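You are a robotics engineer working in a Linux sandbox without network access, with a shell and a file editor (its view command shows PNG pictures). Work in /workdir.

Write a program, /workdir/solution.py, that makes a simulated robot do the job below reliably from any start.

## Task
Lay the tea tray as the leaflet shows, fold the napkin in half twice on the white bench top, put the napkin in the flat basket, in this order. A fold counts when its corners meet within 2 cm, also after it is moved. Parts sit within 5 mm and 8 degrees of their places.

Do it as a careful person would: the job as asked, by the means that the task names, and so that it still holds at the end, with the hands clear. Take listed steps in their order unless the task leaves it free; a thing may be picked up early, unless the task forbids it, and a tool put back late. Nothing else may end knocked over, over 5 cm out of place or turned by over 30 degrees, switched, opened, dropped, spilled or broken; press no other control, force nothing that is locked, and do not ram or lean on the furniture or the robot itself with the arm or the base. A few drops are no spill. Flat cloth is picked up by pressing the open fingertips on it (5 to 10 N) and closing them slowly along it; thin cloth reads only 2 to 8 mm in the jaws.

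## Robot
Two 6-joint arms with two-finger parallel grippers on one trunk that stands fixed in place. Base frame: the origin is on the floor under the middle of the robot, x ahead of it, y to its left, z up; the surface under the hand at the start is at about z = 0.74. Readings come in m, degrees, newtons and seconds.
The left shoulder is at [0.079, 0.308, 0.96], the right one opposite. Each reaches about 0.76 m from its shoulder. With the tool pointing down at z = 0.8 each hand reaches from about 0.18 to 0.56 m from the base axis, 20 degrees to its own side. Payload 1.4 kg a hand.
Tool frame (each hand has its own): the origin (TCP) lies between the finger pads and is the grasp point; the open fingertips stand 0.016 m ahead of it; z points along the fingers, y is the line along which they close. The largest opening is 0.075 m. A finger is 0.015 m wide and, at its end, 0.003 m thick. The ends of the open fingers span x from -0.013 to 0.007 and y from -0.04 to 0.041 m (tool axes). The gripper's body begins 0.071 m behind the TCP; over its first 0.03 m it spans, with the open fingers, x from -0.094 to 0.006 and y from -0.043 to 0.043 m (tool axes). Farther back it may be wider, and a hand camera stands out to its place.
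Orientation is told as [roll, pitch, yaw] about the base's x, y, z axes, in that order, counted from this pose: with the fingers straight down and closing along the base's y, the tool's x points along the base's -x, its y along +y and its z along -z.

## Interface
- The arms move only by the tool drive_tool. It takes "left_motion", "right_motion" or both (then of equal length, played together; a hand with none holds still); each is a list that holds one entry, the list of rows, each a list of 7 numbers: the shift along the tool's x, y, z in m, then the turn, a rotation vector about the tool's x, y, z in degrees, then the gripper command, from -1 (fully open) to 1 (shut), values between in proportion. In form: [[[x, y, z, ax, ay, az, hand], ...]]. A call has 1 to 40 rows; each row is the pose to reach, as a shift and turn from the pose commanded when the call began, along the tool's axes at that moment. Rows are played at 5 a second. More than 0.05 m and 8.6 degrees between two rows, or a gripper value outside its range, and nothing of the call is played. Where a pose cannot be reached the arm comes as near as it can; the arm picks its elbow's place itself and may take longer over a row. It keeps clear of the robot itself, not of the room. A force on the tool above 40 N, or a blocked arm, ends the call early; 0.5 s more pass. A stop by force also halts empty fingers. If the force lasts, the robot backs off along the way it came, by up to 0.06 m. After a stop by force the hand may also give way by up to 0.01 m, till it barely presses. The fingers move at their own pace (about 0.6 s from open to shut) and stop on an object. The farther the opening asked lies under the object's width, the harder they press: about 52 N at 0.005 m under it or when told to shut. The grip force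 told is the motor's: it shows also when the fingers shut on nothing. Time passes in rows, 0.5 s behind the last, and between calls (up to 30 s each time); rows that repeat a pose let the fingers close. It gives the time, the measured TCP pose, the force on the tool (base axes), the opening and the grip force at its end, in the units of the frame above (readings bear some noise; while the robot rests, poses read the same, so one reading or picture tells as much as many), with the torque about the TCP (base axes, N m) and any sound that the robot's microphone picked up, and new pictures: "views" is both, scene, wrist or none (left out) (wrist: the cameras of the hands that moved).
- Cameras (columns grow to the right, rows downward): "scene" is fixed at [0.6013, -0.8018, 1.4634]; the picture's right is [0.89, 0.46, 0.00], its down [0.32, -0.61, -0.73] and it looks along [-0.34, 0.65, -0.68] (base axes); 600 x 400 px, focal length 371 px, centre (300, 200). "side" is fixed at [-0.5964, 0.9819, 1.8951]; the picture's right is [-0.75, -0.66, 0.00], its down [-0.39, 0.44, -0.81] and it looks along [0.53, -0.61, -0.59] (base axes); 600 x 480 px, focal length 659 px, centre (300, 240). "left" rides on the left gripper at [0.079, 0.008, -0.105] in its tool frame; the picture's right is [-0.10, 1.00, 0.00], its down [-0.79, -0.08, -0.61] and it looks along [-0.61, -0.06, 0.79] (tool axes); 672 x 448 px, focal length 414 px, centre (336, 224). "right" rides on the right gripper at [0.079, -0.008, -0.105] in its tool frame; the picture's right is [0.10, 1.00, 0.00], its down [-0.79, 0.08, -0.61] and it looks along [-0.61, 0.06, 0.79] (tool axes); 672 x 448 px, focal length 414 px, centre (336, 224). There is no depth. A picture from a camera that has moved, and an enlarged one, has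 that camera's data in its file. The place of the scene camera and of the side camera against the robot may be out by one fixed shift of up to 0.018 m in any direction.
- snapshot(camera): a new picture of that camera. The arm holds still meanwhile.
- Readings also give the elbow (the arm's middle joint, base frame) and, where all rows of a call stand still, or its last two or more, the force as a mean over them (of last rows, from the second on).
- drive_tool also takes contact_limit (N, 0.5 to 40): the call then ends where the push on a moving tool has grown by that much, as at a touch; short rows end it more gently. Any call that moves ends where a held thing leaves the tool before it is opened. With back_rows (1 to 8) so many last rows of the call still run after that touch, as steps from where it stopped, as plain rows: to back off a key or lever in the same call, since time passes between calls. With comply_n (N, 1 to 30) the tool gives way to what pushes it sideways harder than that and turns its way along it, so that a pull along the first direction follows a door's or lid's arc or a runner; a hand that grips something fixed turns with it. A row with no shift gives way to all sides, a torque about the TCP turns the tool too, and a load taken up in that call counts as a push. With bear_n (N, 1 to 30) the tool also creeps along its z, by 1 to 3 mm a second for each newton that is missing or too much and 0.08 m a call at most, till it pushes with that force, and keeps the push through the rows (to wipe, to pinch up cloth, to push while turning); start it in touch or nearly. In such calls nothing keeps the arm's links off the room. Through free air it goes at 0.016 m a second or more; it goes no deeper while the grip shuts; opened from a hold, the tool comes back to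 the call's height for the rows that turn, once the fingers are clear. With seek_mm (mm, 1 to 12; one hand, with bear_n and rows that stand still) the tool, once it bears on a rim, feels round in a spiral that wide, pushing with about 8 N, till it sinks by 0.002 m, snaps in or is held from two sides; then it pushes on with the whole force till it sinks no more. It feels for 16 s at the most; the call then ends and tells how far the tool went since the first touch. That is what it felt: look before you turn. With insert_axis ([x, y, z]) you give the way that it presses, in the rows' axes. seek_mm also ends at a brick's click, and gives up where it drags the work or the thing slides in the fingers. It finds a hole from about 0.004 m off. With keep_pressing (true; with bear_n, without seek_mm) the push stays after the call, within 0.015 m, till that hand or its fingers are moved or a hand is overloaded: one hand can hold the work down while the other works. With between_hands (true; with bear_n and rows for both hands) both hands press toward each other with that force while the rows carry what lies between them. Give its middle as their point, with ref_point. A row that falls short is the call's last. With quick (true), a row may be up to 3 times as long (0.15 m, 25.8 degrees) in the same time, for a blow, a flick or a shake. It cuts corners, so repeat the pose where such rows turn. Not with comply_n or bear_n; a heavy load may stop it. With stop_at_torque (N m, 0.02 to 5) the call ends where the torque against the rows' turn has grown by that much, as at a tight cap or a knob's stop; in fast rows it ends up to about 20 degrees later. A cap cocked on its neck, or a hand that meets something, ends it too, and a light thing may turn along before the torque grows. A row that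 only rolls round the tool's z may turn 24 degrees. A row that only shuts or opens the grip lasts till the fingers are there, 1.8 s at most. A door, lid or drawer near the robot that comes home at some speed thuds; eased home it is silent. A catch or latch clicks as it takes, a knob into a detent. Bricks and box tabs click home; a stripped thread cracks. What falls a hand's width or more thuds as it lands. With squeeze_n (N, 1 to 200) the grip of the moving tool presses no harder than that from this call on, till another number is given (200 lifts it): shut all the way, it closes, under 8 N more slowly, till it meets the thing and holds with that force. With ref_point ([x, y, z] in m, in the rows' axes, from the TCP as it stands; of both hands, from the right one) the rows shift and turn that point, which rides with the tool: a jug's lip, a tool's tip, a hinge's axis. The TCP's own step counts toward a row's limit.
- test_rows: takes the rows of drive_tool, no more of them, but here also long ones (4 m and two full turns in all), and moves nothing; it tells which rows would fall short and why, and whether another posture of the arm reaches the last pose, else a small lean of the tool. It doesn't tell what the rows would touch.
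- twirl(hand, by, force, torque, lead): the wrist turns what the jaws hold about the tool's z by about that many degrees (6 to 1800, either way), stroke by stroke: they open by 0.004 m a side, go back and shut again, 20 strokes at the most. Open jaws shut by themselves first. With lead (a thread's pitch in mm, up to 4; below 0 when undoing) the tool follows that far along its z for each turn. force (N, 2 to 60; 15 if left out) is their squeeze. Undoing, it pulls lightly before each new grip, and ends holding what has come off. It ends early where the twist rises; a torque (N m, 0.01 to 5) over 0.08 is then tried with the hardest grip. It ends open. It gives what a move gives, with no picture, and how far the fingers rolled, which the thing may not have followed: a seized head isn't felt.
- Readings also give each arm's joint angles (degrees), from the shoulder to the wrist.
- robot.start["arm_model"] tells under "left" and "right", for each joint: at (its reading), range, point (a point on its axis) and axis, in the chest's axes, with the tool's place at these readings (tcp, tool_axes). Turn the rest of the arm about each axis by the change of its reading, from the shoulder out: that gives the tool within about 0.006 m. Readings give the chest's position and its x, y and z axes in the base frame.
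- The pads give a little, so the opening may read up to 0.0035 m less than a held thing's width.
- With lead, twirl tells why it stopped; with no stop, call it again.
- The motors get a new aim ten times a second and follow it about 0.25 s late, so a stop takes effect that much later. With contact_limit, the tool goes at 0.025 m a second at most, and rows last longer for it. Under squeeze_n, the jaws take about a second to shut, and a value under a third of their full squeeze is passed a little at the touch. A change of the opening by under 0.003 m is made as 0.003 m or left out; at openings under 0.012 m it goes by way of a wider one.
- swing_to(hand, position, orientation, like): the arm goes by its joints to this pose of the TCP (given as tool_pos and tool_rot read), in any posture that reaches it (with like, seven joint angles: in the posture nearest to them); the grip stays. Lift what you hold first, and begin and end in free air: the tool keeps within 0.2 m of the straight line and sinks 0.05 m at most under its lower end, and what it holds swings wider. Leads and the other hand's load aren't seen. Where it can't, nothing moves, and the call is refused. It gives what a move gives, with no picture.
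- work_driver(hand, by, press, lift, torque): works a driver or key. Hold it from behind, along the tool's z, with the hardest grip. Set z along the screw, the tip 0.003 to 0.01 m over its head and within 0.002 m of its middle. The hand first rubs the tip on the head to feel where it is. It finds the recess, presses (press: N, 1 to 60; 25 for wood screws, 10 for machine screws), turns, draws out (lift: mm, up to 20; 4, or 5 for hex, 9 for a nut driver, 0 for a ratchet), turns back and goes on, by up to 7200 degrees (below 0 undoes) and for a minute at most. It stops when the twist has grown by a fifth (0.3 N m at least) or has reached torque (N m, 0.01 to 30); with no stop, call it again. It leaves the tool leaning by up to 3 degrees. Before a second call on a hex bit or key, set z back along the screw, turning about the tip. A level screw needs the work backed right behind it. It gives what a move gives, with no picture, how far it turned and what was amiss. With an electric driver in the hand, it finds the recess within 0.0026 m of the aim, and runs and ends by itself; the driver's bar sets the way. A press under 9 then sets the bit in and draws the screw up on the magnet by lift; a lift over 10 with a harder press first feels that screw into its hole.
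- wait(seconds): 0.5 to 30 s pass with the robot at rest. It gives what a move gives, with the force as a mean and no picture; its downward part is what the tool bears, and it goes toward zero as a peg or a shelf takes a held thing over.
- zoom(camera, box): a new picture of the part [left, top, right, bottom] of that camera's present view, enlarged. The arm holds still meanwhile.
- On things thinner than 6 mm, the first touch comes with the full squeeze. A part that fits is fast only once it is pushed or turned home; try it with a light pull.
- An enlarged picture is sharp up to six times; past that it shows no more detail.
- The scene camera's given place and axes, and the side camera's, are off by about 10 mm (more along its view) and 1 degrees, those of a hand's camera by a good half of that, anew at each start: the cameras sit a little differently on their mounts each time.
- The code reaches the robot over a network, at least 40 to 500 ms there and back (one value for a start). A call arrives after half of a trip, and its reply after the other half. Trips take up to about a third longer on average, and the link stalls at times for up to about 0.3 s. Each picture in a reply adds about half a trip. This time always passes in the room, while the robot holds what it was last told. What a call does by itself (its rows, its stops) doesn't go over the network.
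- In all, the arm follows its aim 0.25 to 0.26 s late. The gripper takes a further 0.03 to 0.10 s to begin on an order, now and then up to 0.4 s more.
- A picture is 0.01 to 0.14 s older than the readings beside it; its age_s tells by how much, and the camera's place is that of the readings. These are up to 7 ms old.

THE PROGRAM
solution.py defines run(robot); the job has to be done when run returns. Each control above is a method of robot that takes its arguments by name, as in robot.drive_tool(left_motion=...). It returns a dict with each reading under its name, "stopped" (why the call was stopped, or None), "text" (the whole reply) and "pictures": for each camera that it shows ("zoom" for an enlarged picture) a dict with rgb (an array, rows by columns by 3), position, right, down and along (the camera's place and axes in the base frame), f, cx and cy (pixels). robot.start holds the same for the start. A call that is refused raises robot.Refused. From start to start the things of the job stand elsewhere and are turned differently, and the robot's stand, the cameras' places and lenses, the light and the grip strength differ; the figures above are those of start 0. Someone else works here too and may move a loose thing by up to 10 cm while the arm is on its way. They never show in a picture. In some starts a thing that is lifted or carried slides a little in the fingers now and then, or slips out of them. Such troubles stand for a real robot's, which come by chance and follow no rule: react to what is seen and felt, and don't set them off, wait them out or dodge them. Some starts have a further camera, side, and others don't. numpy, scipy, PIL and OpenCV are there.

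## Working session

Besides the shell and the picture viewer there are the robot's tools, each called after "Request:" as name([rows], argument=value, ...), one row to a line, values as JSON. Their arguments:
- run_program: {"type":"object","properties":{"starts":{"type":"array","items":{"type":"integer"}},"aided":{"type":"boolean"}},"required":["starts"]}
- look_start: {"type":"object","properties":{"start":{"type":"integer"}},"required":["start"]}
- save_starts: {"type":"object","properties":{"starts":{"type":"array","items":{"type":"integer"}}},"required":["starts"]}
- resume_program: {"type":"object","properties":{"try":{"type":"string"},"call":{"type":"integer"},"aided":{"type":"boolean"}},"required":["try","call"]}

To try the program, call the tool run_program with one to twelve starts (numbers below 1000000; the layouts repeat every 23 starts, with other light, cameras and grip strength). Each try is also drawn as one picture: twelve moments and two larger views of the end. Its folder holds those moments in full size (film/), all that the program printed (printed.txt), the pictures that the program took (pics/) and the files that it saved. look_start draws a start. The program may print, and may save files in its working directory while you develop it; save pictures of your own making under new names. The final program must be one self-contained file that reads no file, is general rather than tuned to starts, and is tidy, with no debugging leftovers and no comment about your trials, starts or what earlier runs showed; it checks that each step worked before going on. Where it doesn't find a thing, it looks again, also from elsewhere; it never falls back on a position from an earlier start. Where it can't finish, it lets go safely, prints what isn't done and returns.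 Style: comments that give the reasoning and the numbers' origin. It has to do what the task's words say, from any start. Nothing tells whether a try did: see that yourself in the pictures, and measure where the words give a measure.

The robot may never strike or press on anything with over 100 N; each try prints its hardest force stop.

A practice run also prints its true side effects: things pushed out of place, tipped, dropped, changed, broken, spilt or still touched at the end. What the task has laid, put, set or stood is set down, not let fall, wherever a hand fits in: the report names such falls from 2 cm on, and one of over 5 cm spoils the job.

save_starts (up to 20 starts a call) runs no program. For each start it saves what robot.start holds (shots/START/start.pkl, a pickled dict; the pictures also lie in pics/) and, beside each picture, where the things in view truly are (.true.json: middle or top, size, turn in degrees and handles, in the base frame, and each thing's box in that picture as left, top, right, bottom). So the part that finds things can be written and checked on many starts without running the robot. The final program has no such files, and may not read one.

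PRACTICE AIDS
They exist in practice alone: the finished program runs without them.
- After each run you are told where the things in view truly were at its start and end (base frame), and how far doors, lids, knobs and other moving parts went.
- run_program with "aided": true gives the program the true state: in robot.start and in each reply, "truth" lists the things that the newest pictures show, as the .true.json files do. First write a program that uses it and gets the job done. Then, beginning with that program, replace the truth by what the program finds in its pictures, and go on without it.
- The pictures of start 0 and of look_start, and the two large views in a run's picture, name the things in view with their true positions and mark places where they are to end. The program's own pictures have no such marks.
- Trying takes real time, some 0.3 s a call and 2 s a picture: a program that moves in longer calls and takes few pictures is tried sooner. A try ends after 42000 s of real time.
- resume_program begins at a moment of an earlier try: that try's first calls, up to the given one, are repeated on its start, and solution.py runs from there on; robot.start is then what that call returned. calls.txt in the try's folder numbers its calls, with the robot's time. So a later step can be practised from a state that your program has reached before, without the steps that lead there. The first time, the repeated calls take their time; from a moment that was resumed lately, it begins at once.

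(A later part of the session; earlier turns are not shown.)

```bash
cd /workdir; cat src/82_pinch.py; cat src/90_run.py
```

```text
# ---------------------------------------------------------------- hands at the cloth

class Pinch(namedtuple('Pinch', 'arm tips way lean tilt spin')):
    """A hand at the cloth, known by the middle of its fingertips.

    From straight down the fingers lean toward the compass direction `way` and tilt to the left of it.
    With a spin of 90 degrees about themselves, either way round, they close along `way`.
    """

    @property
    def axes(self):
        return about_z(self.way) @ turn([0, -self.lean, 0]) @ turn([self.tilt, 0, 0]) @ FINGERS_DOWN @ about_z(self.spin)

    def shifted(self, by):
        return self._replace(tips=self.tips + by)

    def backed(self, by):
        return self.shifted(-by * self.axes[:, 2])

    def opened(self, gap):
        """Where the hand is once it has opened this far with its lower finger staying put."""
        across_jaws = self.axes[:, 1]
        return self.shifted(gap / 2 * np.sign(across_jaws[2]) * across_jaws)

    def toward(self, other, share):
        return Pinch(self.arm, *(a + share * (b - a) for a, b in zip(self[1:], other[1:])))

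    def posture(self, seed=None):
        return self.arm.solve(self.tips - FINGERTIP * self.axes[:, 2], self.axes, seed)

    def reached(self, seed):
        """The posture, with the fingers leaning outward by as much as a bent elbow demands."""
        level = flat(self.arm.bearing(self.tips)[0] - np.pi / 2)
        for lean in rad(np.arange(0, 25, 2)):
            axes = turn(lean * level) @ self.axes
            q = self.arm.solve(self.tips - FINGERTIP * axes[:, 2], axes, seed)
            if q is not None and self.arm.elbow(q) > TIGHT_ELBOW:
                return q
        q = self.posture(seed)
        if q is None:
            raise Trouble(f'the {self.arm.side} arm does not reach that far')
        return q


# A pinch that the cloth calls for; the changes of its way, lean, tilt and spin (degrees) that the cloth
# puts up with; the opening; and a function that gives the other pinches that go with it.
Station = namedtuple('Station', 'pinch leeway gap company', defaults=(((), (), (), ()), 0.0, lambda pinch: []))
Plan = namedtuple('Plan', 'cost stages')
NO_PLAN = Plan(np.inf, None)
TIGHT_ELBOW = rad(31)


def strain(value, easy, limit):
    """A cost that grows from 0, where a value is easy, to 3 at its limit, and has no end beyond that."""
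    share = (value - easy) / (limit - easy)
    return np.inf if share > 1 else 3 * max(0.0, share) ** 2


class Planner:
    """Picks, within the stations' leeway, pinches that the arms reach with ease and that keep them clear."""

    def __init__(self, room):
        self.room = room
        # Near the tea set, each arm is some 5 mm unsure of where the other has put things.
        self.gauges = {arm: room.gauge(arm, alone=True, touching=True, margin=0.006) for arm in room.body.arms}

    def fit(self, station, change):
        """The station's pinch with a change, what it costs the arm, and the balls that fill the arm."""
        pinch = Pinch(*station.pinch[:2], *(np.array(station.pinch[2:]) + rad(change)))
        cost, balls = 0.0, []
        for one in [pinch] + station.company(pinch):
            q = one.posture()
            elbow = 0.0 if q is None else one.arm.elbow(q)
            if elbow < TIGHT_ELBOW:
                return pinch, np.inf, None
            play = np.minimum(q - one.arm.low, one.arm.high - q).min()
            cost = max(cost, strain(elbow, EASY_ELBOW + 0.1, TIGHT_ELBOW) + strain(play, rad(12), rad(1))
                       + strain(self.gauges[one.arm](q, station.gap), 0.02, 0.002))
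            balls.append(arm_balls(one.arm, q, station.gap))
        return pinch, cost, [np.concatenate(column) for column in zip(*balls)]

    def choose(self, stage, changes_before, limit):
        """The cheapest pinches for one stage: (cost, pinches, their changes). Ten degrees of change cost 1."""
        offers = [[((abs(change).sum() + abs(change - before).sum() / 2) / 10, change, cache(partial(self.fit, station, change)))
                   for change in np.array(list(product(*((0, *more) for more in station.leeway))))]
                  for station, before in zip(stage, changes_before)]
        best = limit, None, None
        for offer in sorted(product(*offers), key=lambda offer: sum(cost for cost, _, _ in offer)):
            costs, changes, fits = zip(*offer)
            if sum(costs) >= best[0]:
                break
            pinches, strains, balls = zip(*(fit() for fit in fits))
            cost = sum(costs) + sum(strains)
            if cost < best[0] and len(balls) == 2:
                (one, radii), (other, other_radii) = balls
                cost += strain((cdist(one, other) - radii[:, None] - other_radii).min(), 0.018, 0.004)
            if cost < best[0]:
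                best = cost, list(pinches), changes
        return best

    def arrange(self, stages, limit=np.inf):
        """A plan, cheaper than `limit`, for stages that each hold a station for one hand or for both."""
        total, chosen, changes = 0.0, [], {}
        for stage in stages:
            arms = [station.pinch.arm for station in stage]
            cost, pinches, new = self.choose(stage, [changes.get(arm, 0) for arm in arms], limit - total)
            if not pinches:
                return NO_PLAN
            total, chosen = total + cost, chosen + [pinches]
            changes.update(zip(arms, new))
        return Plan(total, chosen)


def move(room, stages, step=0.012, rows=None, **options):
    """Move the hands together through stages, each a pinch for every hand, by `step` a row or in so many rows a stage."""
    tracks = {pinch.arm: [pinch.arm.goal] for pinch in stages[0]}
    for before, after in zip([[arm.pinch for arm in tracks]] + stages, stages):
        count = rows or 1 + int(max(max(np.linalg.norm(b.tips - a.tips) / step, np.linalg.norm(turn_of(b.axes @ a.axes.T)) / rad(6))
                                    for a, b in zip(before, after)))
        for (a, b), row in product(zip(before, after), range(count)):
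            tracks[a.arm].append(a.toward(b, (row + 1) / count).reached(tracks[a.arm][-1]))
    if not room.body.play({arm: track[1:] for arm, track in tracks.items()}, cloth=True, **options):
        raise Trouble('a hand was stopped at the napkin')
    for pinch in stages[-1]:
        pinch.arm.pinch = pinch


def raised(pinches, by):
    return [pinch.shifted(by * UP) for pinch in pinches]


def hover(room, pinch, gap):
    """Take the open hand to a pinch by a clear way."""
    goal = pinch.posture()
    if goal is None or not room.go(pinch.arm, goal, gap):
        raise Trouble(f'no clear way for the {pinch.arm.side} hand to the napkin')
    pinch.arm.pinch = pinch


def feel_bench(arm, height):
    """The middle of the fingertips is known to be this far above the bench: take the arm's error in height out."""
    arm.shift = arm.shift - (arm.tips()[2] - BENCH - height) * UP


def change_jaws(room, pinches, gap):
    """Go to these pinches while the opening changes in step, by 8 mm a row."""
    count = 2 + int(abs(gap - pinches[0].arm.jaws) / 0.008)
    move(room, [pinches], rows=count, gaps={pinch.arm: np.linspace(pinch.arm.jaws, gap, count + 1)[1:] for pinch in pinches})


def shut(room, pinches, pushes=None):
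    """Shut the jaws slowly, which a low squeeze does, and then hard."""
    for _ in range(4):
        move(room, [pinches], rows=1, gaps={pinch.arm: 0.0 for pinch in pinches}, pushes=pushes, squeeze_n=30)
        trace('slow', *[round(pinch.arm.gap * 1e3, 1) for pinch in pinches])
        if all(pinch.arm.gap < 0.006 for pinch in pinches):
            break
    move(room, [pinches], rows=3, pushes=pushes, squeeze_n=200)


def check_cloth(pinches, least=0.0007):
    """The jaws read 1.1 mm on one ply and 1.6 to 2.2 mm on two."""
    for pinch in pinches:
        if pinch.arm.gap < least:
            raise Trouble(f'the {pinch.arm.side} hand has not got hold of the napkin')


def let_go(room, pinches, gap=0.016):
    """Open just enough, and draw the fingers out along themselves."""
    wide = [pinch.opened(gap) for pinch in pinches]
    change_jaws(room, wide, gap)
    move(room, [[pinch.backed(0.05) for pinch in wide]], 0.008)


def feel_cloth(pinches):
    """The fingertips rest on the cloth, a millimetre above these pinches."""
    for pinch in pinches:
        feel_bench(pinch.arm, pinch.tips[2] - BENCH + 0.001)


def press(room, pinches, force):
    """Press the fingertips on the cloth till the force reads right; gives the pushes for that."""
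    pushes = {pinch.arm: 0.0 for pinch in pinches}
    for _ in range(4):
        more = {arm: np.clip(push + force - arm.force[2], 0, 20) for arm, push in pushes.items()}
        feel_cloth(pinches)
        for pinch in pinches:
            pinch.arm.goal, pinch.arm.pinch = pinch.posture(pinch.arm.goal), pinch
        move(room, [pinches], rows=5, pushes={arm: np.interp(range(1, 6), [0, 3], [pushes[arm], more[arm]]) for arm in more})
        pushes = more
        if all(abs(arm.force[2] - force) < 1.5 for arm in pushes):
            break
    feel_cloth(pinches)
    return pushes


def unpress(room, pinches, pushes):
    move(room, [pinches], rows=3, pushes={arm: np.linspace(push, 0, 4)[1:] for arm, push in pushes.items()})


def lean_on(room, pinches, gap, force):
    """Bring the open hands straight down on the cloth and press; gives the pushes."""
    for pinch in raised(pinches, 0.05):
        hover(room, pinch, gap)
    check_unmoved(room, room.body.right)
    move(room, [raised(pinches, 0.025)])
    room.body.settle([pinch.arm for pinch in pinches], 0.001, 3)
    move(room, [raised(pinches, -0.004)], 0.004)
    return press(room, pinches, force)


def pinch_shut(room, pinches, gap, pushes, least=0.0007):
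    """Shut the jaws, which press on the cloth, and take the pressure off."""
    shut(room, pinches, pushes)
    try:
        check_cloth(pinches, least)
    except Trouble:
        # Opening under pressure smooths a ridge out again.
        move(room, [pinches], rows=6, gaps={arm: np.linspace(0.01, gap, 6) for arm in pushes}, pushes=pushes)
        raise
    finally:
        unpress(room, pinches, pushes)
    feel_cloth(pinches)


def astride(pinch, gap):
    """The open hand that shuts to this pinch with its lower fingertip keeping its height."""
    return pinch.shifted(gap / 2 * abs(pinch.axes[2, 1]) * UP)


def crease_company(gap, pinch):
    beside = astride(pinch, gap).shifted(-0.02 * flat(pinch.way))
    return [astride(pinch, gap), beside, beside.shifted(0.04 * UP)]


def touch_bench(room, pinch, height):
    """Learn the bench's level with the lower fingertip, which lies this far below the middle of the two."""
    move(room, [raised([pinch], 0.008)])
    room.body.settle([pinch.arm], 0.001, 3)
    move(room, [raised([pinch], -0.007)] * 2, 0.004)
    feel_bench(pinch.arm, height)


def take_crease(room, pinch, gap, run_up):
    """Grip a crease without pressing on it, which would shift the layers: the lower finger skims the bench.

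    With `run_up` the hand advances as it shuts, so that the upper finger comes nearly straight down
    and does not drag the top layer of a crease that stands high.
    """
    over, beside, above = crease_company(gap, pinch)
    hover(room, above, gap)
    check_unmoved(room, pinch.arm)
    touch_bench(room, beside, over.tips[2] - pinch.tips[2])
    way_in = [raised([beside], 0.005), raised([beside], 0.002)] if run_up else [*(raised([one], 0.022) for one in (beside, over)), [over]]
    move(room, way_in, 0.008)
    room.body.settle([pinch.arm], 0.001, 3)
    change_jaws(room, [pinch], 0.012)
    shut(room, [pinch])
    check_cloth([pinch])


def deeper(pinch, attempt):
    """Each new attempt at a crease bites 3 mm deeper."""
    return pinch.shifted(0.003 * attempt * flat(pinch.way))


def set_cloth_down(room):
    """After trouble: lower the shut hands together till one is 35 mm over the bench, clear of any rim, and open them."""
    arms = [arm for arm in room.body.arms if arm.jaws == 0 and not arm.load]
    for arm in arms:
        room.body.renew_aim(arm)
    drop = min((arm.tips()[2] - BENCH - 0.035 for arm in arms), default=0.0)
    tracks = {arm: straight(arm, arm.goal, arm.pose(arm.goal)[0] - drop * UP, arm.pose(arm.goal)[1]) for arm in arms}
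    if drop > 0 and all(tracks.values()):
        room.body.play(tracks, cloth=True, contact_limit=20)
    if arms:
        room.body.play({arm: [arm.goal] * 3 for arm in arms}, {arm: 0.03 for arm in arms})


# ---------------------------------------------------------------- the job

def work_napkin(room, step, folds, worked):
    """Do a step that starts from so many folds, again if need be, till the napkin's outline shows that it worked."""
    for attempt in range(4):
        if room.cloth.folds != folds:
            raise Trouble('the napkin does not lie in the shape that this step needs')
        try:
            step(room, attempt)
        except Trouble as trouble:
            print(f'Trying again: {trouble}.')
            set_cloth_down(room)
            back_off(room)
        find_napkin(room, FOLDED_EDGE)
        if worked(room.cloth):
            return
    raise Trouble('four attempts did not do it')


def fold_napkin(room):
    find_napkin(room, BENCH + 0.001)
    work_napkin(room, first_fold, 0, lambda cloth: cloth.folds == 1)
    work_napkin(room, second_fold, 1, lambda cloth: cloth.folds == 2)


def put_napkin_away(room):
    # An edge may lean on the basket's wall.
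    work_napkin(room, stow, 2, lambda cloth: cloth.folds == 2 and abs(room.basket.local(cloth.outline)[:, :2]).max() < BASKET_HALF + 0.01)


def run(robot):
    room = Room(Body(robot))
    steps = [(survey, 'finding the things'), (lay_tray, 'laying the tea tray'), (fold_napkin, 'folding the napkin twice'),
             (put_napkin_away, 'putting the napkin in the basket')]
    try:
        while steps:
            steps[0][0](room)
            del steps[0]
    except Exception as trouble:
        print(f'Giving up: {trouble}.')
    finally:
        print('Not done: ' + ', '.join(name for _, name in steps) + '.' if steps else 'All done.')
        for leave in (set_cloth_down, back_off, *(partial(Room.park, arm=arm) for arm in room.body.arms)):
            with suppress(Exception):
                leave(room)
```

```bash
cd /workdir; cat src/80_napkin.py; cat exp/probe.py; cat exp/zg.py; cat exp/ze.py; cat t108.py; cat t126.py; cat dr.sh
```

```text
# ---------------------------------------------------------------- seeing the napkin

NAPKIN = Kind('napkin', None, [((0.14, 0.8), (-0.1, 0.035))], None)
NAPKIN_SIDE = 0.304
FOLDED_EDGE = BENCH + 0.005  # about how high its edges stand once it is folded
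CLOTH_GRID = grid_over([0.13, -0.62], [0.76, 0.42], 0.001)


class Sheet(namedtuple('Sheet', 'origin way')):
    """A frame on the bench, in millimetres and degrees: v runs toward the compass direction `way`, u to its right."""

    @property
    def u(self):
        return flat(self.way - np.pi / 2)

    @property
    def v(self):
        return flat(self.way)

    def at(self, u, v, z=0):
        return at_height(self.origin, BENCH) + (u * self.u + v * self.v + z * UP) / 1000

    def local(self, points):
        return (points - self.at(0, 0)) @ np.c_[self.u, self.v, UP] * 1000

    def moved(self, u, v):
        return Sheet(self.at(u, v), self.way)

    def halfway(self, other):
        return Sheet((self.origin + other.origin) / 2, (self.way + other.way) / 2)

    def pinch(self, arm, u, v, z, way, lean, tilt, spin):
        return Pinch(arm, self.at(u, v, z), self.way + rad(way), *rad([lean, tilt, spin]))


def off_tray(room, points):
    """The tray's wood is reddish too, so it must not count as cloth."""
    return (abs(room.tray.local(points)[..., :2]) > TRAY_HALF + 0.008).any(axis=-1)


class Cloth:
    """The napkin's outline as seen from above, pieced together from pictures; its edges lie about `level`."""

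    def __init__(self, room, views, level):
        red, shown = np.zeros((2, *CLOTH_GRID.shape[:2]))
        for view in (view.without(room.parts) for view in views):
            red += view.from_above(tint_of(view, NAPKIN), CLOTH_GRID, level)
            shown += view.from_above(view.clear, CLOTH_GRID, level)
        red = red / np.maximum(shown, 0.9) * off_tray(room, np.insert(CLOTH_GRID, 2, BENCH, axis=-1))
        # Closing by 15 mm takes out the white stripes.
        mask = cv2.morphologyEx((red > 0.5).astype(np.uint8), cv2.MORPH_CLOSE, np.ones((15, 15)))
        contour = max(cv2.findContours(mask, cv2.RETR_EXTERNAL, cv2.CHAIN_APPROX_NONE)[0], key=len, default=())
        if len(contour) < 120:
            raise Trouble('the napkin is not to be seen')
        columns, rows = contour[:, 0].T
        self.outline = np.insert(CLOTH_GRID[rows, columns], 2, BENCH, axis=1)
        self.sure = cv2.erode((shown > 0.9).astype(np.uint8), np.ones((15, 15)))[rows, columns] > 0
        (x, y), self.size, degrees = cv2.minAreaRect(self.outline[:, :2].astype(np.float32))
        self.middle, self.way, self.level = np.array([x, y, BENCH]), rad(degrees), level

    @property
    def folds(self):
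        """How many of its two sides are halved; None if a side is neither whole nor half, within 3 cm."""
        halved = [side < 0.75 * NAPKIN_SIDE for side in self.size]
        if all(abs(side - NAPKIN_SIDE / (1 + half)) < 0.03 for side, half in zip(self.size, halved)):
            return sum(halved)
        return None

    def farthest(self, direction):
        return self.outline[(self.outline @ direction).argmax()]

    def hem(self, point, outward):
        """Where the line through a point leaves the outline in this direction."""
        near = self.outline[abs((self.outline - point) @ cross(UP, outward)) < 0.007]
        if not len(near):
            raise Trouble('the napkin has an odd shape')
        reach = (near - point) @ outward
        return point + np.median(reach[reach > reach.max() - 0.008]) * outward

    def middle_of_side(self, outward):
        """The point of a side that lies halfway between the two hems that meet it."""
        along = cross(UP, outward)
        ends = [self.hem(self.farthest(outward + way) - 0.018 * outward, way) for way in (along, -along)]
        return self.hem((ends[0] + ends[1]) / 2, outward)

    def squared(self, way):
        """The frame in the outline's middle that runs along its sides and most nearly this way."""
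        return Sheet(self.middle, way + wrapped(4 * (self.way - way)) / 4)

    def near_left(self, way):
        """The frame in the near left corner that runs along the near side, a crease.

        The crease's rounded back shows about 5 mm inside of where a finger meets it.
        """
        rough = self.squared(way)
        quarter = np.ptp(rough.local(self.outline)[:, 0]) / 4
        a, b = (self.hem(rough.at(u, 0), -rough.v) for u in (-1.3 * quarter, 1.3 * quarter))
        sheet = Sheet(a, heading(b - a) + np.pi / 2)
        left = self.hem(sheet.at(0, 35), -sheet.u)
        return Sheet(self.hem(left + 0.02 * sheet.u, -sheet.v), sheet.way).moved(-25, -6)


def outline_near(room, spot, level):
    """Look at the napkin, which lay about this spot, till all of its outline has been seen, or nearly all; else None.

    The two arms' pictures disagree by some millimetres, so the right one, which grips the creases, looks first.
    """
    views, cloth = [], None
    for arm, swing in zip([room.body.right] * 4 + [None] * 3, (0, -35, 35, -60, 0, 60, -30)):
        views += islice(looks_at(room, spot, [swing], 0, 0.38, arm), 1)
        with suppress(Trouble):
            cloth = Cloth(room, views, level)
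            if cloth.sure.mean() > 0.97:
                break
            spot = cloth.outline[~cloth.sure].mean(axis=0)
    return cloth if cloth and cloth.sure.mean() > 0.8 else None


def find_napkin(room, level):
    """Take the napkin's outline: where it should be, or else wherever looks over the whole bench show it."""
    way = room.napkin.way if room.napkin else 0.0
    room.cloth = room.napkin and outline_near(room, room.napkin.origin, level)
    for looks in (OVERVIEW[:4], OVERVIEW[4:]):
        with suppress(Trouble):
            room.cloth = room.cloth or outline_near(room, Cloth(room, looks_everywhere(room, looks), level).middle, level)
    if not room.cloth:
        raise Trouble('the napkin is not to be seen')
    room.napkin = room.cloth.squared(way)
    trace('CLOTH', np.round(room.cloth.size, 3), room.cloth.middle, round(np.degrees(room.napkin.way)), round(room.cloth.sure.mean(), 2))


def check_unmoved(room, arm):
    """What a hand's camera shows of the napkin's outline must lie about where it was taken; gives how far off it lies."""
    now = Cloth(room, [room.body.look(arm)], room.cloth.level)
    near = now.outline[now.sure & (np.linalg.norm(now.outline - arm.tips(), axis=1) < 0.2)]
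    if len(near) < 60:
        return np.zeros(3)
    taken, shifts = cKDTree(room.cloth.outline), np.insert(grid_over([-0.024] * 2, [0.025] * 2, 0.001).reshape(-1, 2), 2, 0, axis=1)
    # One straight hem tells nothing along itself, so of shifts that fit alike the least is taken.
    misfits = np.minimum(taken.query(near[::4] - shifts[:, None])[0], 0.008).mean(axis=1) + 0.02 * np.linalg.norm(shifts, axis=1)
    trace('unmoved', len(near), np.percentile(taken.query(near)[0], 70).round(3), shifts[misfits.argmin()] * 1e3, misfits.min().round(4))
    if np.percentile(taken.query(near)[0], 70) > 0.022:
        raise Trouble('the napkin has been moved')
    return shifts[misfits.argmin()]


def flat_corner(room, view, near, outward):
    """The corner, pointing `outward`, of cloth that lies flat within 5 cm of a place, and whether it shows in full."""
    cloth = Cloth(room, [view], BENCH + 0.002)
    reach = np.where(np.linalg.norm(cloth.outline - near, axis=1) < 0.05, cloth.outline @ outward, -np.inf)
    if not np.isfinite(reach.max()):
        return near + 0.015 * outward, False
    return cloth.outline[reach.argmax()], cloth.sure[reach.argmax()]


def raised_corner(room, views, near, outward):
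    """The corner, pointing `outward`, of cloth that stands in the air near a place, where two sight lines cross."""
    across_rays = []
    for view in views:
        pixels = grid_over([0.5, 0.5], view.size, 1).swapaxes(0, 1)
        red = tint_of(view, NAPKIN) * view.without(room.parts).clear * off_tray(room, view.on_level(pixels, TRAY_RIM))
        expected, beyond = view.pixels(np.array([near, near + 0.01 * outward]))
        pieces = cv2.connectedComponents(((red > 0.5) & (np.linalg.norm(pixels - expected, axis=2) < 90)).astype(np.uint8))[1]
        sizes = np.bincount(pieces.ravel())
        cloth = pixels[(pieces > 0) & (sizes[pieces] > 60)]
        if not len(cloth):
            raise Trouble('the raised corner of the napkin is not to be seen')
        ray = unit(view.rays(cloth[(cloth @ (beyond - expected)).argmax()]))
        across_rays.append(np.eye(3) - np.outer(ray, ray))
    return np.linalg.solve(sum(across_rays), sum(plane @ view.place for plane, view in zip(across_rays, views)))


ROOM=[None]; ORDER=[2,1,0,3]
SHOTS={'fin':(40,90,40),'apex':(90,70,60),'low':(75,70,20),'gripped':(100,70,10),'entry':(0,200,10),'in':(0,0,20)}
def fmt(L): return [str(l.round().astype(int).tolist()).replace(' ','') for l in np.atleast_2d(L)]
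def picture(tag,at,arm=None):
    robot=LOG[0]; robot.tag=tag
    if arm: robot.snapshot(camera=arm.side)
    else: shot(robot,at,55)
    robot.tag=''
def probe(label,sheet,value=None,idx=None):
    robot=LOG[0]; C=nap(robot); gaps=['%.1f'%(a.gap*1e3) for a in ROOM[0].body.arms]
    if label in SHOTS and PICS[0]: picture(label,sheet.at(*SHOTS[label]))
    if C is None: trace(label,'no truth',*gaps); return value
    C=C[ORDER]; L=sheet.local(C)
    if idx is not None:
        true=C[idx:idx+2].mean(0); miss=value-true
        if idx==0: miss[2]=0
        trace(label,*fmt(L),'seen',*fmt(sheet.local(value)),'off %d'%(np.linalg.norm(miss)*1e3)); return value if np.linalg.norm(miss)<TRUST[0] else (true if idx else at_height(true,BENCH))
    if label in('down','low','packet','gripped','entry','in','done','basket'):
        trace(label,*fmt(L-L.mean(0)),'at',*fmt(L.mean(0)),'MAX %d'%(cdist(C,C).max()*1e3),*gaps,'' if value is None else round(value))
    else: trace(label,*fmt(L),*gaps,'' if value is None else round(value))
PICS=[True]; TRUST=[.012]
def guarded(body):
    def run(robot):
        robot,room,n=setup(robot); ROOM[0]=room
        try: body(robot,room,n)
        except Trouble as e:
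            import traceback; trace('GAVE UP',e,[f.name+str(f.lineno) for f in traceback.extract_tb(e.__traceback__)])
        except Exception:
            import traceback; trace(traceback.format_exc()); print('CRASH')
        finally: save_room(robot,room)
    return run
def devs(name,plan):
    trace('PLAN',name,round(plan.cost,1))
PROBE=[None]
@guarded
def run(robot,room,n):
    room.parts=[Part(kind,at_height(room.tray.place+room.tray.axes@[*xy,0],TRAY_FLOOR),room.tray.axes) for kind,xy in((TEAPOT,(-.045,.035)),(TIN,(.075,.05)),(CUP,(-.075,-.058)),(CUP,(0,-.058)),(CUP,(.075,-.058)))]
    C=nap(robot); room.napkin=Sheet(at_height(C.mean(0),BENCH),0.)
    fold_napkin(room); put_napkin_away(room)
USE='230 232 235 236 239 242 244 245 247 250 210 211'.split()
# depth, along
VAR=[(20,40),(30,76),(30,40),(20,76)]
def choose(k):
    global PACKET_GAP,BITE_DEPTH,BITE_ALONG,SLANT
    BITE_DEPTH,BITE_ALONG=VAR[k%len(VAR)]; PACKET_GAP=(BITE_DEPTH+28)/1e3; SLANT=round(.85*np.degrees(np.arctan2(76-BITE_ALONG,76-BITE_DEPTH))); trace('VARIANT',k%len(VAR),*VAR[k%len(VAR)])
@guarded
def run(robot,room,n):
    i=USE.index(n) if n in USE else 0; choose(i+3); PICS[0]=False; TRUST[0]=1e9; right=room.body.right
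    room.napkin=Sheet(at_height(nap(robot).mean(0),BENCH),0.)
    globals()['was_moved']=lambda room,thing:False
    fold_napkin(room)
    for k in range(4):
        choose(i+k)
        packet=PROBE[0]=room.cloth.near_left(room.napkin.way)
        crease=packet.local(room.cloth.hem(packet.at(100,BITE_ALONG),packet.u))[0]; probe('packet',packet,crease)
        plan=plan_stow(Planner(room),packet,crease=crease); stages=plan.stages
        if not stages: trace('no plan'); return
        pin=stages[0][0]; trace('cost',round(plan.cost,1),'tilt',round(np.degrees(pin.tilt)))
        room.park(room.body.left)
        try: take_packet(room,pin)
        except Trouble as e:
            trace('EMPTY',e); probe('gripped',packet); set_cloth_down(room); back_off(room); find_napkin(room,BENCH+.005); continue
        probe('gripped',packet); trace('tips',*fmt(packet.local(right.tips())-packet.local(pin.tips)))
        if k<2: picture('shut',None,right); picture('shut',packet.at(140,60,10))
        move(room,stages[1:2],.008)
        if k==3: break
        up=stages[1][0].shifted(.025*UP+.015*packet.u); move(room,[[up]],.008); probe('in',packet)
        if k<2: picture('up',packet.at(140,60,10))
        end=pin.shifted(.006*UP+.025*packet.u)._replace(lean=rad(25)); move(room,[[end]],.008)
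        let_go(room,[end],.04); move(room,[raised([right.pinch],.03)]); probe('done',packet)
        find_napkin(room,BENCH+.005)
    move(room,stages[2:3],.01); probe('entry',basket_sheet(room))
    move(room,stages[3:-1]); move(room,stages[-1:],.008); probe('in',basket_sheet(room)); let_go(room,stages[-1],.04)
    room.park(right); probe('basket',basket_sheet(room)); robot.tag='basketview'; list(looks_at(room,room.basket.place,[0],0,.36))
import glob,re,sys,numpy as np
# per stow cycle: L4-mean(L1..L3) and L3-mean(L1,L2) change by phase
def parse(l):
    v=[list(map(int,m.split(','))) for m in re.findall(r'\[(-?\d+,-?\d+,-?\d+)\]',l)]
    return np.array(v[:4]),np.array(v[4]),int(re.search(r'MAX (\d+)',l)[1]),l.split('MAX')[1].split()[2]
for run in sys.argv[1:]:
  for d in sorted(glob.glob(f'runs/{run}_start*')):
    on=False; row=''; var=''
    for l in open(d+'/trace.txt'):
        w=l.split()
        if len(w)<2: continue
        if w[1]=='VARIANT': var='/'.join(w[3:])
        if w[1]=='packet' and 'MAX' in l:
            if row: print(row)
            P,at0,m,g=parse(l); on=True; prev=P; row=f"{d[-3:]} {var:8s} {m:2d} 43{(P[3]-P[2])[:2]}".replace('[ ','[')+' |'
        elif on and w[1] in('down','low','gripped','in','done','entry','basket') and 'MAX' in l:
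            P,at,m,g=parse(l)
            if w[1]=='entry' or 'ent' in row: row+=f' {w[1][:3]} {m}'; continue
            D=P-prev; prev=P; a=(D[3]-D[2])[:2]; b=(D[2]-D[:2].mean(0))[:2]
            row+=f" {w[1][:3]} {a[0]:+d},{a[1]:+d};{b[0]:+.0f},{b[1]:+.0f}"+(f' g{g} m{m} ' if w[1]=='gripped' else f' m{m}' if w[1]=='done' else '')
        elif on and w[1] in('EMPTY','GAVE','STOP','no'): row+=' '+w[1]
    if row: print(row)
import glob,re,sys,numpy as np
def parse(l):
    v=[list(map(int,m.split(','))) for m in re.findall(r'\[(-?\d+,-?\d+,-?\d+)\]',l)]
    return np.array(v[:4],float),np.array(v[4]),int(re.search(r'MAX (\d+)',l)[1]),l.split('MAX')[1].split()[2]
def f(P): 
    b,t=P[0]-P[1],P[3]-P[2]; o=P[2]-P[1]
    return '%3d,%3d|%3d,%3d|%3d,%3d'%(b[0],b[1],t[0],t[1],o[0],o[1])
print('cols: L1-L2 | L4-L3 | L3-L2   (u,v; packet frame)')
for run in sys.argv[1:]:
  for d in sorted(glob.glob(f'runs/{run}_start*')):
    g={}
    for l in open(d+'/trace.txt'):
        w=l.split()
        if len(w)>1 and 'MAX' in l:
            if w[1]=='packet' and 'in' not in g: g={k:v for k,v in g.items() if k=='low'}
            if w[1]=='basket' or 'in' not in g: g[w[1]]=parse(l)
    if 'packet' not in g: continue
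    row=d[5:].replace('_start','/')
    for k in('low','packet','gripped','basket'):
        if k in g:
            P,at,m,gap=g[k]
            if k=='basket': P=np.c_[-P[:,1],P[:,0],P[:,2]]
            row+=f'  {k[:3]} {f(P)} m{m:2d}'+(f' g{gap}' if k=='gripped' else '')
    print(row)
#!/bin/bash
(timeout ${T:-400} python3 dry.py $1 > /tmp/d1 2>&1 &  timeout ${T:-400} python3 dry.py $2 > /tmp/d2 2>&1; wait); cat /tmp/d1 /tmp/d2 | cut -c1-330
```

View /workdir/start0/pics/000_scene.png

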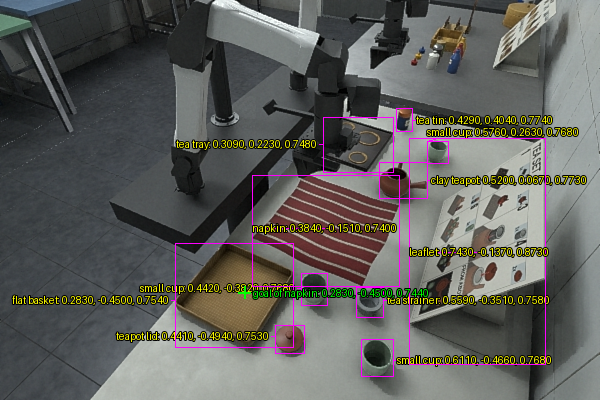

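```bash
cd /workdir; python3 t126.py 045 046 047; cat src/10_geometry.py | head -40; sed -n 1,80p src/50_room.py
```

```text
cols: L1-L2 | L4-L3 | L3-L2   (u,v; packet frame)
045/210  low   3,  0| 13,-14| -2,  7 m19  pac   2,  0|  8, -7| -3,  6 m10  gri   3,  0| 18,-15| -4,  4 m23 g1.8  bas   0,  1| 22, -4| -1,  2 m33
045/211  low  -7,-11| 31,  6| -4,  2 m39  pac  -7,-11| 22,  3| -6,  4 m29  gri  -8,-11| 26,  5| -5,  1 m33 g2.1  bas  -1, -4| 27, 20| -1,-10 m42
045/230  low  10, 23|  1, -8| 17, 25 m30  pac  11, 21|  0,-10| 15, 25 m29  gri  15, 23|  0, -8| 22, 23 m31 g2.9  bas   0, 22| 20, 13|  2,  1 m29
045/232  low   5, -1| 21, -7| -7,  2 m22  pac   4, -2|  8,-10|-10,  4 m15  gri   5, -1| 23, -6| -8,  3 m23 g2.0  bas   1,  1| 35, 12|  0,-10 m43
045/235  low   5, -4| 17,-10| -7, -1 m19  pac   5, -4| 11, -7| -6,  0 m13  gri   5, -3| 23, -9| -8, -2 m24 g1.9  bas   1, -1| 31, 16| -2, -5 m48
045/239  low   3,  0| 15,-18|-11,-13 m31  pac   0, -1|  6,-10| -5, 10 m12  gri   0,  2| 18,-17|-13,-32 m51 g1.5  bas   3,  0| 48,-11|-14,  0 m49
045/242  low   8,  3| 21,-17| -2,  7 m26  pac   8,  2|  3,-16| -1,  7 m16  gri  17,  4| 27,-19| -2,  7 m33 g1.8  bas  18,  4| 47, -3| -2, -4 m47
045/245  low   4,  0| 15, -6|-12,  1 m17  pac   5,  0|  9, -8|-11,  2 m15  gri   4,  2| 16, -4|-12,  1 m15 g1.7  bas   1,  2| 34, 20| -9,-31 m44
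045/247  low   8,  4| 21, -8|  0,  6 m22  pac   4,  5|  6, -8| -1,  5 m 9  gri   8,  5| 24, -7|  0,  5 m25 g1.4  bas   1,  6| 20,-17|  5,  6 m48
045/250  low   0, -7| 16,-15| -2,  5 m22  pac  -1, -7| 11, -9| -3,  6 m13  gri   0, -5| 23,-23| -3,  6 m32 g2.3  bas   3, -3| 42,  0| -5, -4 m42
046/209  low   2, -5| 14, -5|-10,  1 m15  pac   6, -6| 15, -2| -6,  6 m17  gri   6, -7| 20, -3| -7,  5 m20 g11.0  bas  10,  0| 22, -2| -4,  5 m22
046/210  low   5,  1|  7,  0| -2,  1 m15  pac   5,  1|  8, -7| -3,  5 m11  gri   4,  1| 11, -9| -3,  2 m15 g2.5  bas   0, -1| 13, -7| -3, -4 m14
046/212  low   8,  1|  4,-10|  0,  0 m20  pac   8,  1| 10, -8| -7,  3 m14
046/230  low   2,  2|  2,-11| -2,  4 m11  pac   5,  3|  4,-11| -4,  4 m11  gri   5,  3| 10, -9| -5, -3 m15 g3.0  bas   4,  1| 11, -7| -5,  1 m13
046/232  low   6, -1|  3,-12|  3,  3 m18  pac   6,  0| 10, -9|-10,  3 m17  gri   7, -1| 11, -7|-11,  2 m18 g1.7  bas  11,  3| 19, -6|-13, -1 m24
046/235  low   3,  0|  7, -4|-11,  2 m14  pac   5, -1|  8, -4| -8,  3 m13  gri   6,  0| 33, -2| -9,  1 m33 g2.2  bas   6,  0| 38, -1| -8,  8 m37
046/239  low   4, -2|  2,-12|  5,  7 m17  pac   4, -2|  8, -9| -6,  7 m13  gri   5, -2| 27, -8| -8,  3 m28 g2.2  bas   5, -1| 35, -8| -4, 10 m36
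046/242  low   5,  0|  7, -2| -8,  1 m12  pac   5, -1|  9, -7| -9,  2 m13  gri   3, -3| 22, -9| -9, -2 m23 g2.0  bas   4,  0| 26, -8| -7,  0 m27
046/245  pac   2, -3| 28, -7| -3,  9 m29  gri   3, -3| 28, -9| -3, 10 m29 g2.0  bas   5, -1| 35, -3| -2, 14 m35
046/247  low   5, -1|  5, -1| -7,  1 m15  pac   5,  0|  3, -7| -6,  7 m13  gri   5,  3| 17, -9| -7,  7 m19 g1.8  bas   8,  5| 38,  1| -7, 11 m38
046/250  pac   6, -6| 15, -4| -6,  3 m16  gri   8, -6| 29, -4| -8,  5 m29 g2.4  bas   5, -3| 38, -7| -6,  7 m38
047/211  low  15,  1|  3, -9| -3,  2 m25  pac  15,  2| 11, -6|-19,  0 m33  gri  15,  1| 13, -7|-20, -1 m35 g3.0  bas  16,  2|  7, -8|-21,  5 m37
047/236  low   5, -4|  7, -7| -2, -3 m22  pac   5, -4| 15, -1|-10,  0 m15  gri   3, -4| 17, -3| -8,  2 m17 g2.9  bas   1, -2| 21, -2| -7,  2 m21
047/239  low   9, 20|  0,-12| 22, 32 m43  pac   0, 24|  3, -7| -5, 29 m29  gri  -6, 28| 10, -4|-12, 44 m46 g2.6  bas  14, 35| 14,  1| 16,-20 m57
047/245  low  10,  3|  6,-11|  4,  0 m23  pac  10,  4| 12, -5| -3,  1 m13  gri   9,  3| 21, -9| -3, -3 m23 g2.6  bas   3,  0| 28, -6| -5, -5 m28
047/247  low  17,  7| -1,-11| 10,  6 m22  pac  18,  6|  4, -8|-15, -5 m42  gri  18,  6| 10, -6|-24, -8 m45 g2.9  bas  16,  2| 11, -6|-16, -2 m32
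047/248  low   9,  0|  1,-11| 11,  9 m20  pac   9, -2|  5,-10| -5,  2 m19  gri  10, -1| 12, -9| -7,  1 m18 g2.6  bas   9,  2| 24, -2| -7,  4 m25
047/251  low   8,  0|  3, -9| -2,  3 m19  pac   8,  0| 10, -5|-13,  0 m20  gri   7,  0| 15, -8|-13,  0 m20 g2.5  bas   0, -1| 22, -2| -9, -1 m22
047/252  low   8,  1|  4,-11|  6,  5 m19  pac   7,  1|  9, -8|-12,  2 m18  gri   7,  0| 16,-10|-11,  1 m19 g2.2  bas   9, -3| 27, -5| -6, 12 m27
047/254  low   8,  1|  4,-11|  6,  9 m18  pac   9,  2| 11, -7|  0, 11 m13  bas   6,  6| 13,  0| -6,  9 m13
047/256  low  11,  0|  1,-12|  6,  2 m22  pac  12,  0| 10, -9| -9,  2 m21  gri  11,  1| 11,-13|-11,  2 m21 g2.4  bas  17, -4| 12,-11|-11,  2 m28
047/261  low  14,  5|  8,-13|  1,  8 m20  pac  14,  5|  9, -9| -1, 10 m15  gri  13,  5|  9, -9|  3,  8 m14 g2.5  bas   2,  1| 16,-11| -1,  5 m18
047/263  low  43, -4|  5,-12|  4,  4 m43  pac  43,  1| 11, -9| -3,  4 m45  gri  44, -1| 16,-11| -2,  0 m45 g3.1  bas   3, -1| 22, -5| -2, -7 m23
import re
from collections import namedtuple
from contextlib import suppress
from copy import copy
from functools import cache, cached_property, lru_cache, partial
from itertools import accumulate, chain, islice, product

import cv2
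import numpy as np
from scipy.optimize import least_squares
from scipy.spatial import cKDTree
from scipy.spatial.distance import cdist
from scipy.spatial.transform import Rotation

BENCH = 0.74
UP = np.array([0.0, 0.0, 1.0])
FINGERS_DOWN = np.diag([-1.0, 1.0, -1.0])
rad = np.radians


class Trouble(Exception):
    """A step did not work; the caller may look again and retry."""


def turn(vector):
    """Rotation matrix of a rotation vector."""
    return cv2.Rodrigues(np.asarray(vector, float))[0]


def turn_of(matrix):
    """Rotation vector of a rotation matrix."""
    return cv2.Rodrigues(np.asarray(matrix, float))[0].ravel()


def cross(a, b):
    """The cross product; numpy's own is slow on short vectors."""
    return a[..., [1, 2, 0]] * b[..., [2, 0, 1]] - a[..., [2, 0, 1]] * b[..., [1, 2, 0]]


def about_z(angle):
# ---------------------------------------------------------------- keeping clear

def finger_balls():
    """Balls (x, y, z, radius) that fill one finger, in the tool frame with y from its inner face."""
    balls = []
    for z in (0.014, 0.008, 0.001, -0.008, -0.019, -0.032, -0.047, -0.062):
        radius = np.interp(z, [-0.07, -0.051, -0.013, 0.016], [0.026, 0.021, 0.007, 0.003]) / 2
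        far = np.interp(z, [-0.065, -0.033, 0.001, 0.016], [-0.09, -0.048, -0.018, -0.0054])
        count = int((0.006 - far) / max(2.5 * radius, 0.008)) + 1
        balls += [(x, radius, z, radius) for x in np.linspace(far + radius, 0.006 - radius, count)]
    return np.array(balls)


FINGER_BALLS = finger_balls()
OPEN_FINGERS = np.vstack([(FINGER_BALLS + [0, FULL_GAP / 2, 0, 0]) * [1, side, 1, 1] for side in (1, -1)])
# The gripper's body, the wrist behind it (0.044 off the TCP) and the camera's rod, with some room to spare.
HAND_BALLS = np.array([(x, y, -0.09, 0.022) for x in (-0.076, -0.044, -0.012) for y in (-0.028, 0, 0.028)]
                      + [(-0.044, 0, z, 0.04) for z in (-0.125, -0.16, -0.2)]
                      + [(x, 0, -0.116, 0.012) for x in (0.005, 0.025, 0.045, 0.065)])
# The slab that carries the shoulders, as the robot's own reach test bounds it.
SLAB_FRONT, SLAB_TOP, SLAB_HALF = 0.15, 0.85, 0.52
# From the camera toward the middle of what the fingers leave free of its picture (tool axes).
SIGHT_LINE = np.array([-0.454, 0.0, 0.891])
RISES = (0, 0.008, 0.016, 0.028, 0.042, 0.06, 0.085, 0.12, 0.16)


def arm_balls(arm, q, gap):
    """Balls that fill the arm from its elbow on: (centres, radii), the fingers' first."""
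    place, axes, joints = arm.true_chain(q)
    finger = FINGER_BALLS + [0, gap / 2, 0, 0]
    camera = np.r_[arm.mount - 0.009 * arm.mount_axes[:, 2], 0.017]
    hand = np.vstack([finger, finger * [1, -1, 1, 1], HAND_BALLS, camera])
    motor = joints[5] + 0.065 * unit(cross(cross(axes[:, 2], joints[4] - joints[5]), axes[:, 2])) + 0.03 * -axes[:, 2]
    links = np.vstack([motor, np.linspace(joints[3], joints[2], 6), np.linspace(joints[2], joints[1], 6)[1:4]])
    return np.vstack([place + hand[:, :3] @ axes.T, links]), np.r_[hand[:, 3], np.full(len(links), 0.045)]


def rim_points(landmark, half, top):
    """Points along the top of a landmark's rectangular rim."""
    t = np.linspace(-1, 1, 60)
    square = np.vstack([np.c_[t, 0 * t + side][:, ::way] for side in (-1, 1) for way in (-1, 1)])
    return np.c_[landmark.place[:2] + square * half @ landmark.axes[:2, :2].T, np.full(len(square), top)]


class Room:
    """What is known to stand on the bench, and the ways round it."""

    def __init__(self, body):
        self.body, self.parts = body, []
        self.tray = self.basket = None
        self.leaflet = Leaflet([0.63, 0.0, BENCH], 0.0, 1.0)
        self.unknown = 0.08        # up to this height anything may stand, till the parts are found
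        self.label_known = False   # whether the tin's turn has been read off an edge of its label
        self.cloth = None          # the napkin's outline as it was last seen
        self.napkin = None         # a frame in the middle of where the napkin should be now

    def others(self, part):
        return [other for other in self.parts if other is not part]

    def note_label(self, tin, view, others=()):
        self.label_known |= read_label(tin, view, others, guess=not self.label_known)

    def gauge(self, arm, near=(), alone=False, touching=False, margin=0.0):
        """A function that tells the least distance of the arm (posture, opening) from everything.

        The parts in `near` are being worked on and may come 8 mm closer; the others count as `margin` larger.
        `alone` leaves the other arm out, and `touching` lets the fingers come down on the bench.
        """
        others = [part for part in self.parts if part not in near and part is not arm.load]
        skins = [[part.at(part.kind.shape.skin) for part in parts] for parts in (near, others)]
        # A load may slide down in the fingers on its way, so it counts the rims as higher.
        rims = [rim_points(thing, half, top + 0.008 * bool(arm.load)) for thing, half, top
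                in ((self.tray, TRAY_HALF, TRAY_RIM), (self.basket, BASKET_HALF, BASKET_RIM)) if thing]
        trees = [(cKDTree(np.vstack(points)), allowance) for points, allowance in zip(skins + [rims], (0.008, -margin, 0.0)) if points]
        other = self.body.other(arm)
        other_centres, other_radii = arm_balls(other, other.goal, other.jaws)
        fingers, ground = 2 * len(FINGER_BALLS), BENCH + self.unknown
        load = arm.load and arm.held[0] + arm.load.kind.shape.skin[::3] @ arm.held[1].T

        def clearance(q, gap):
```

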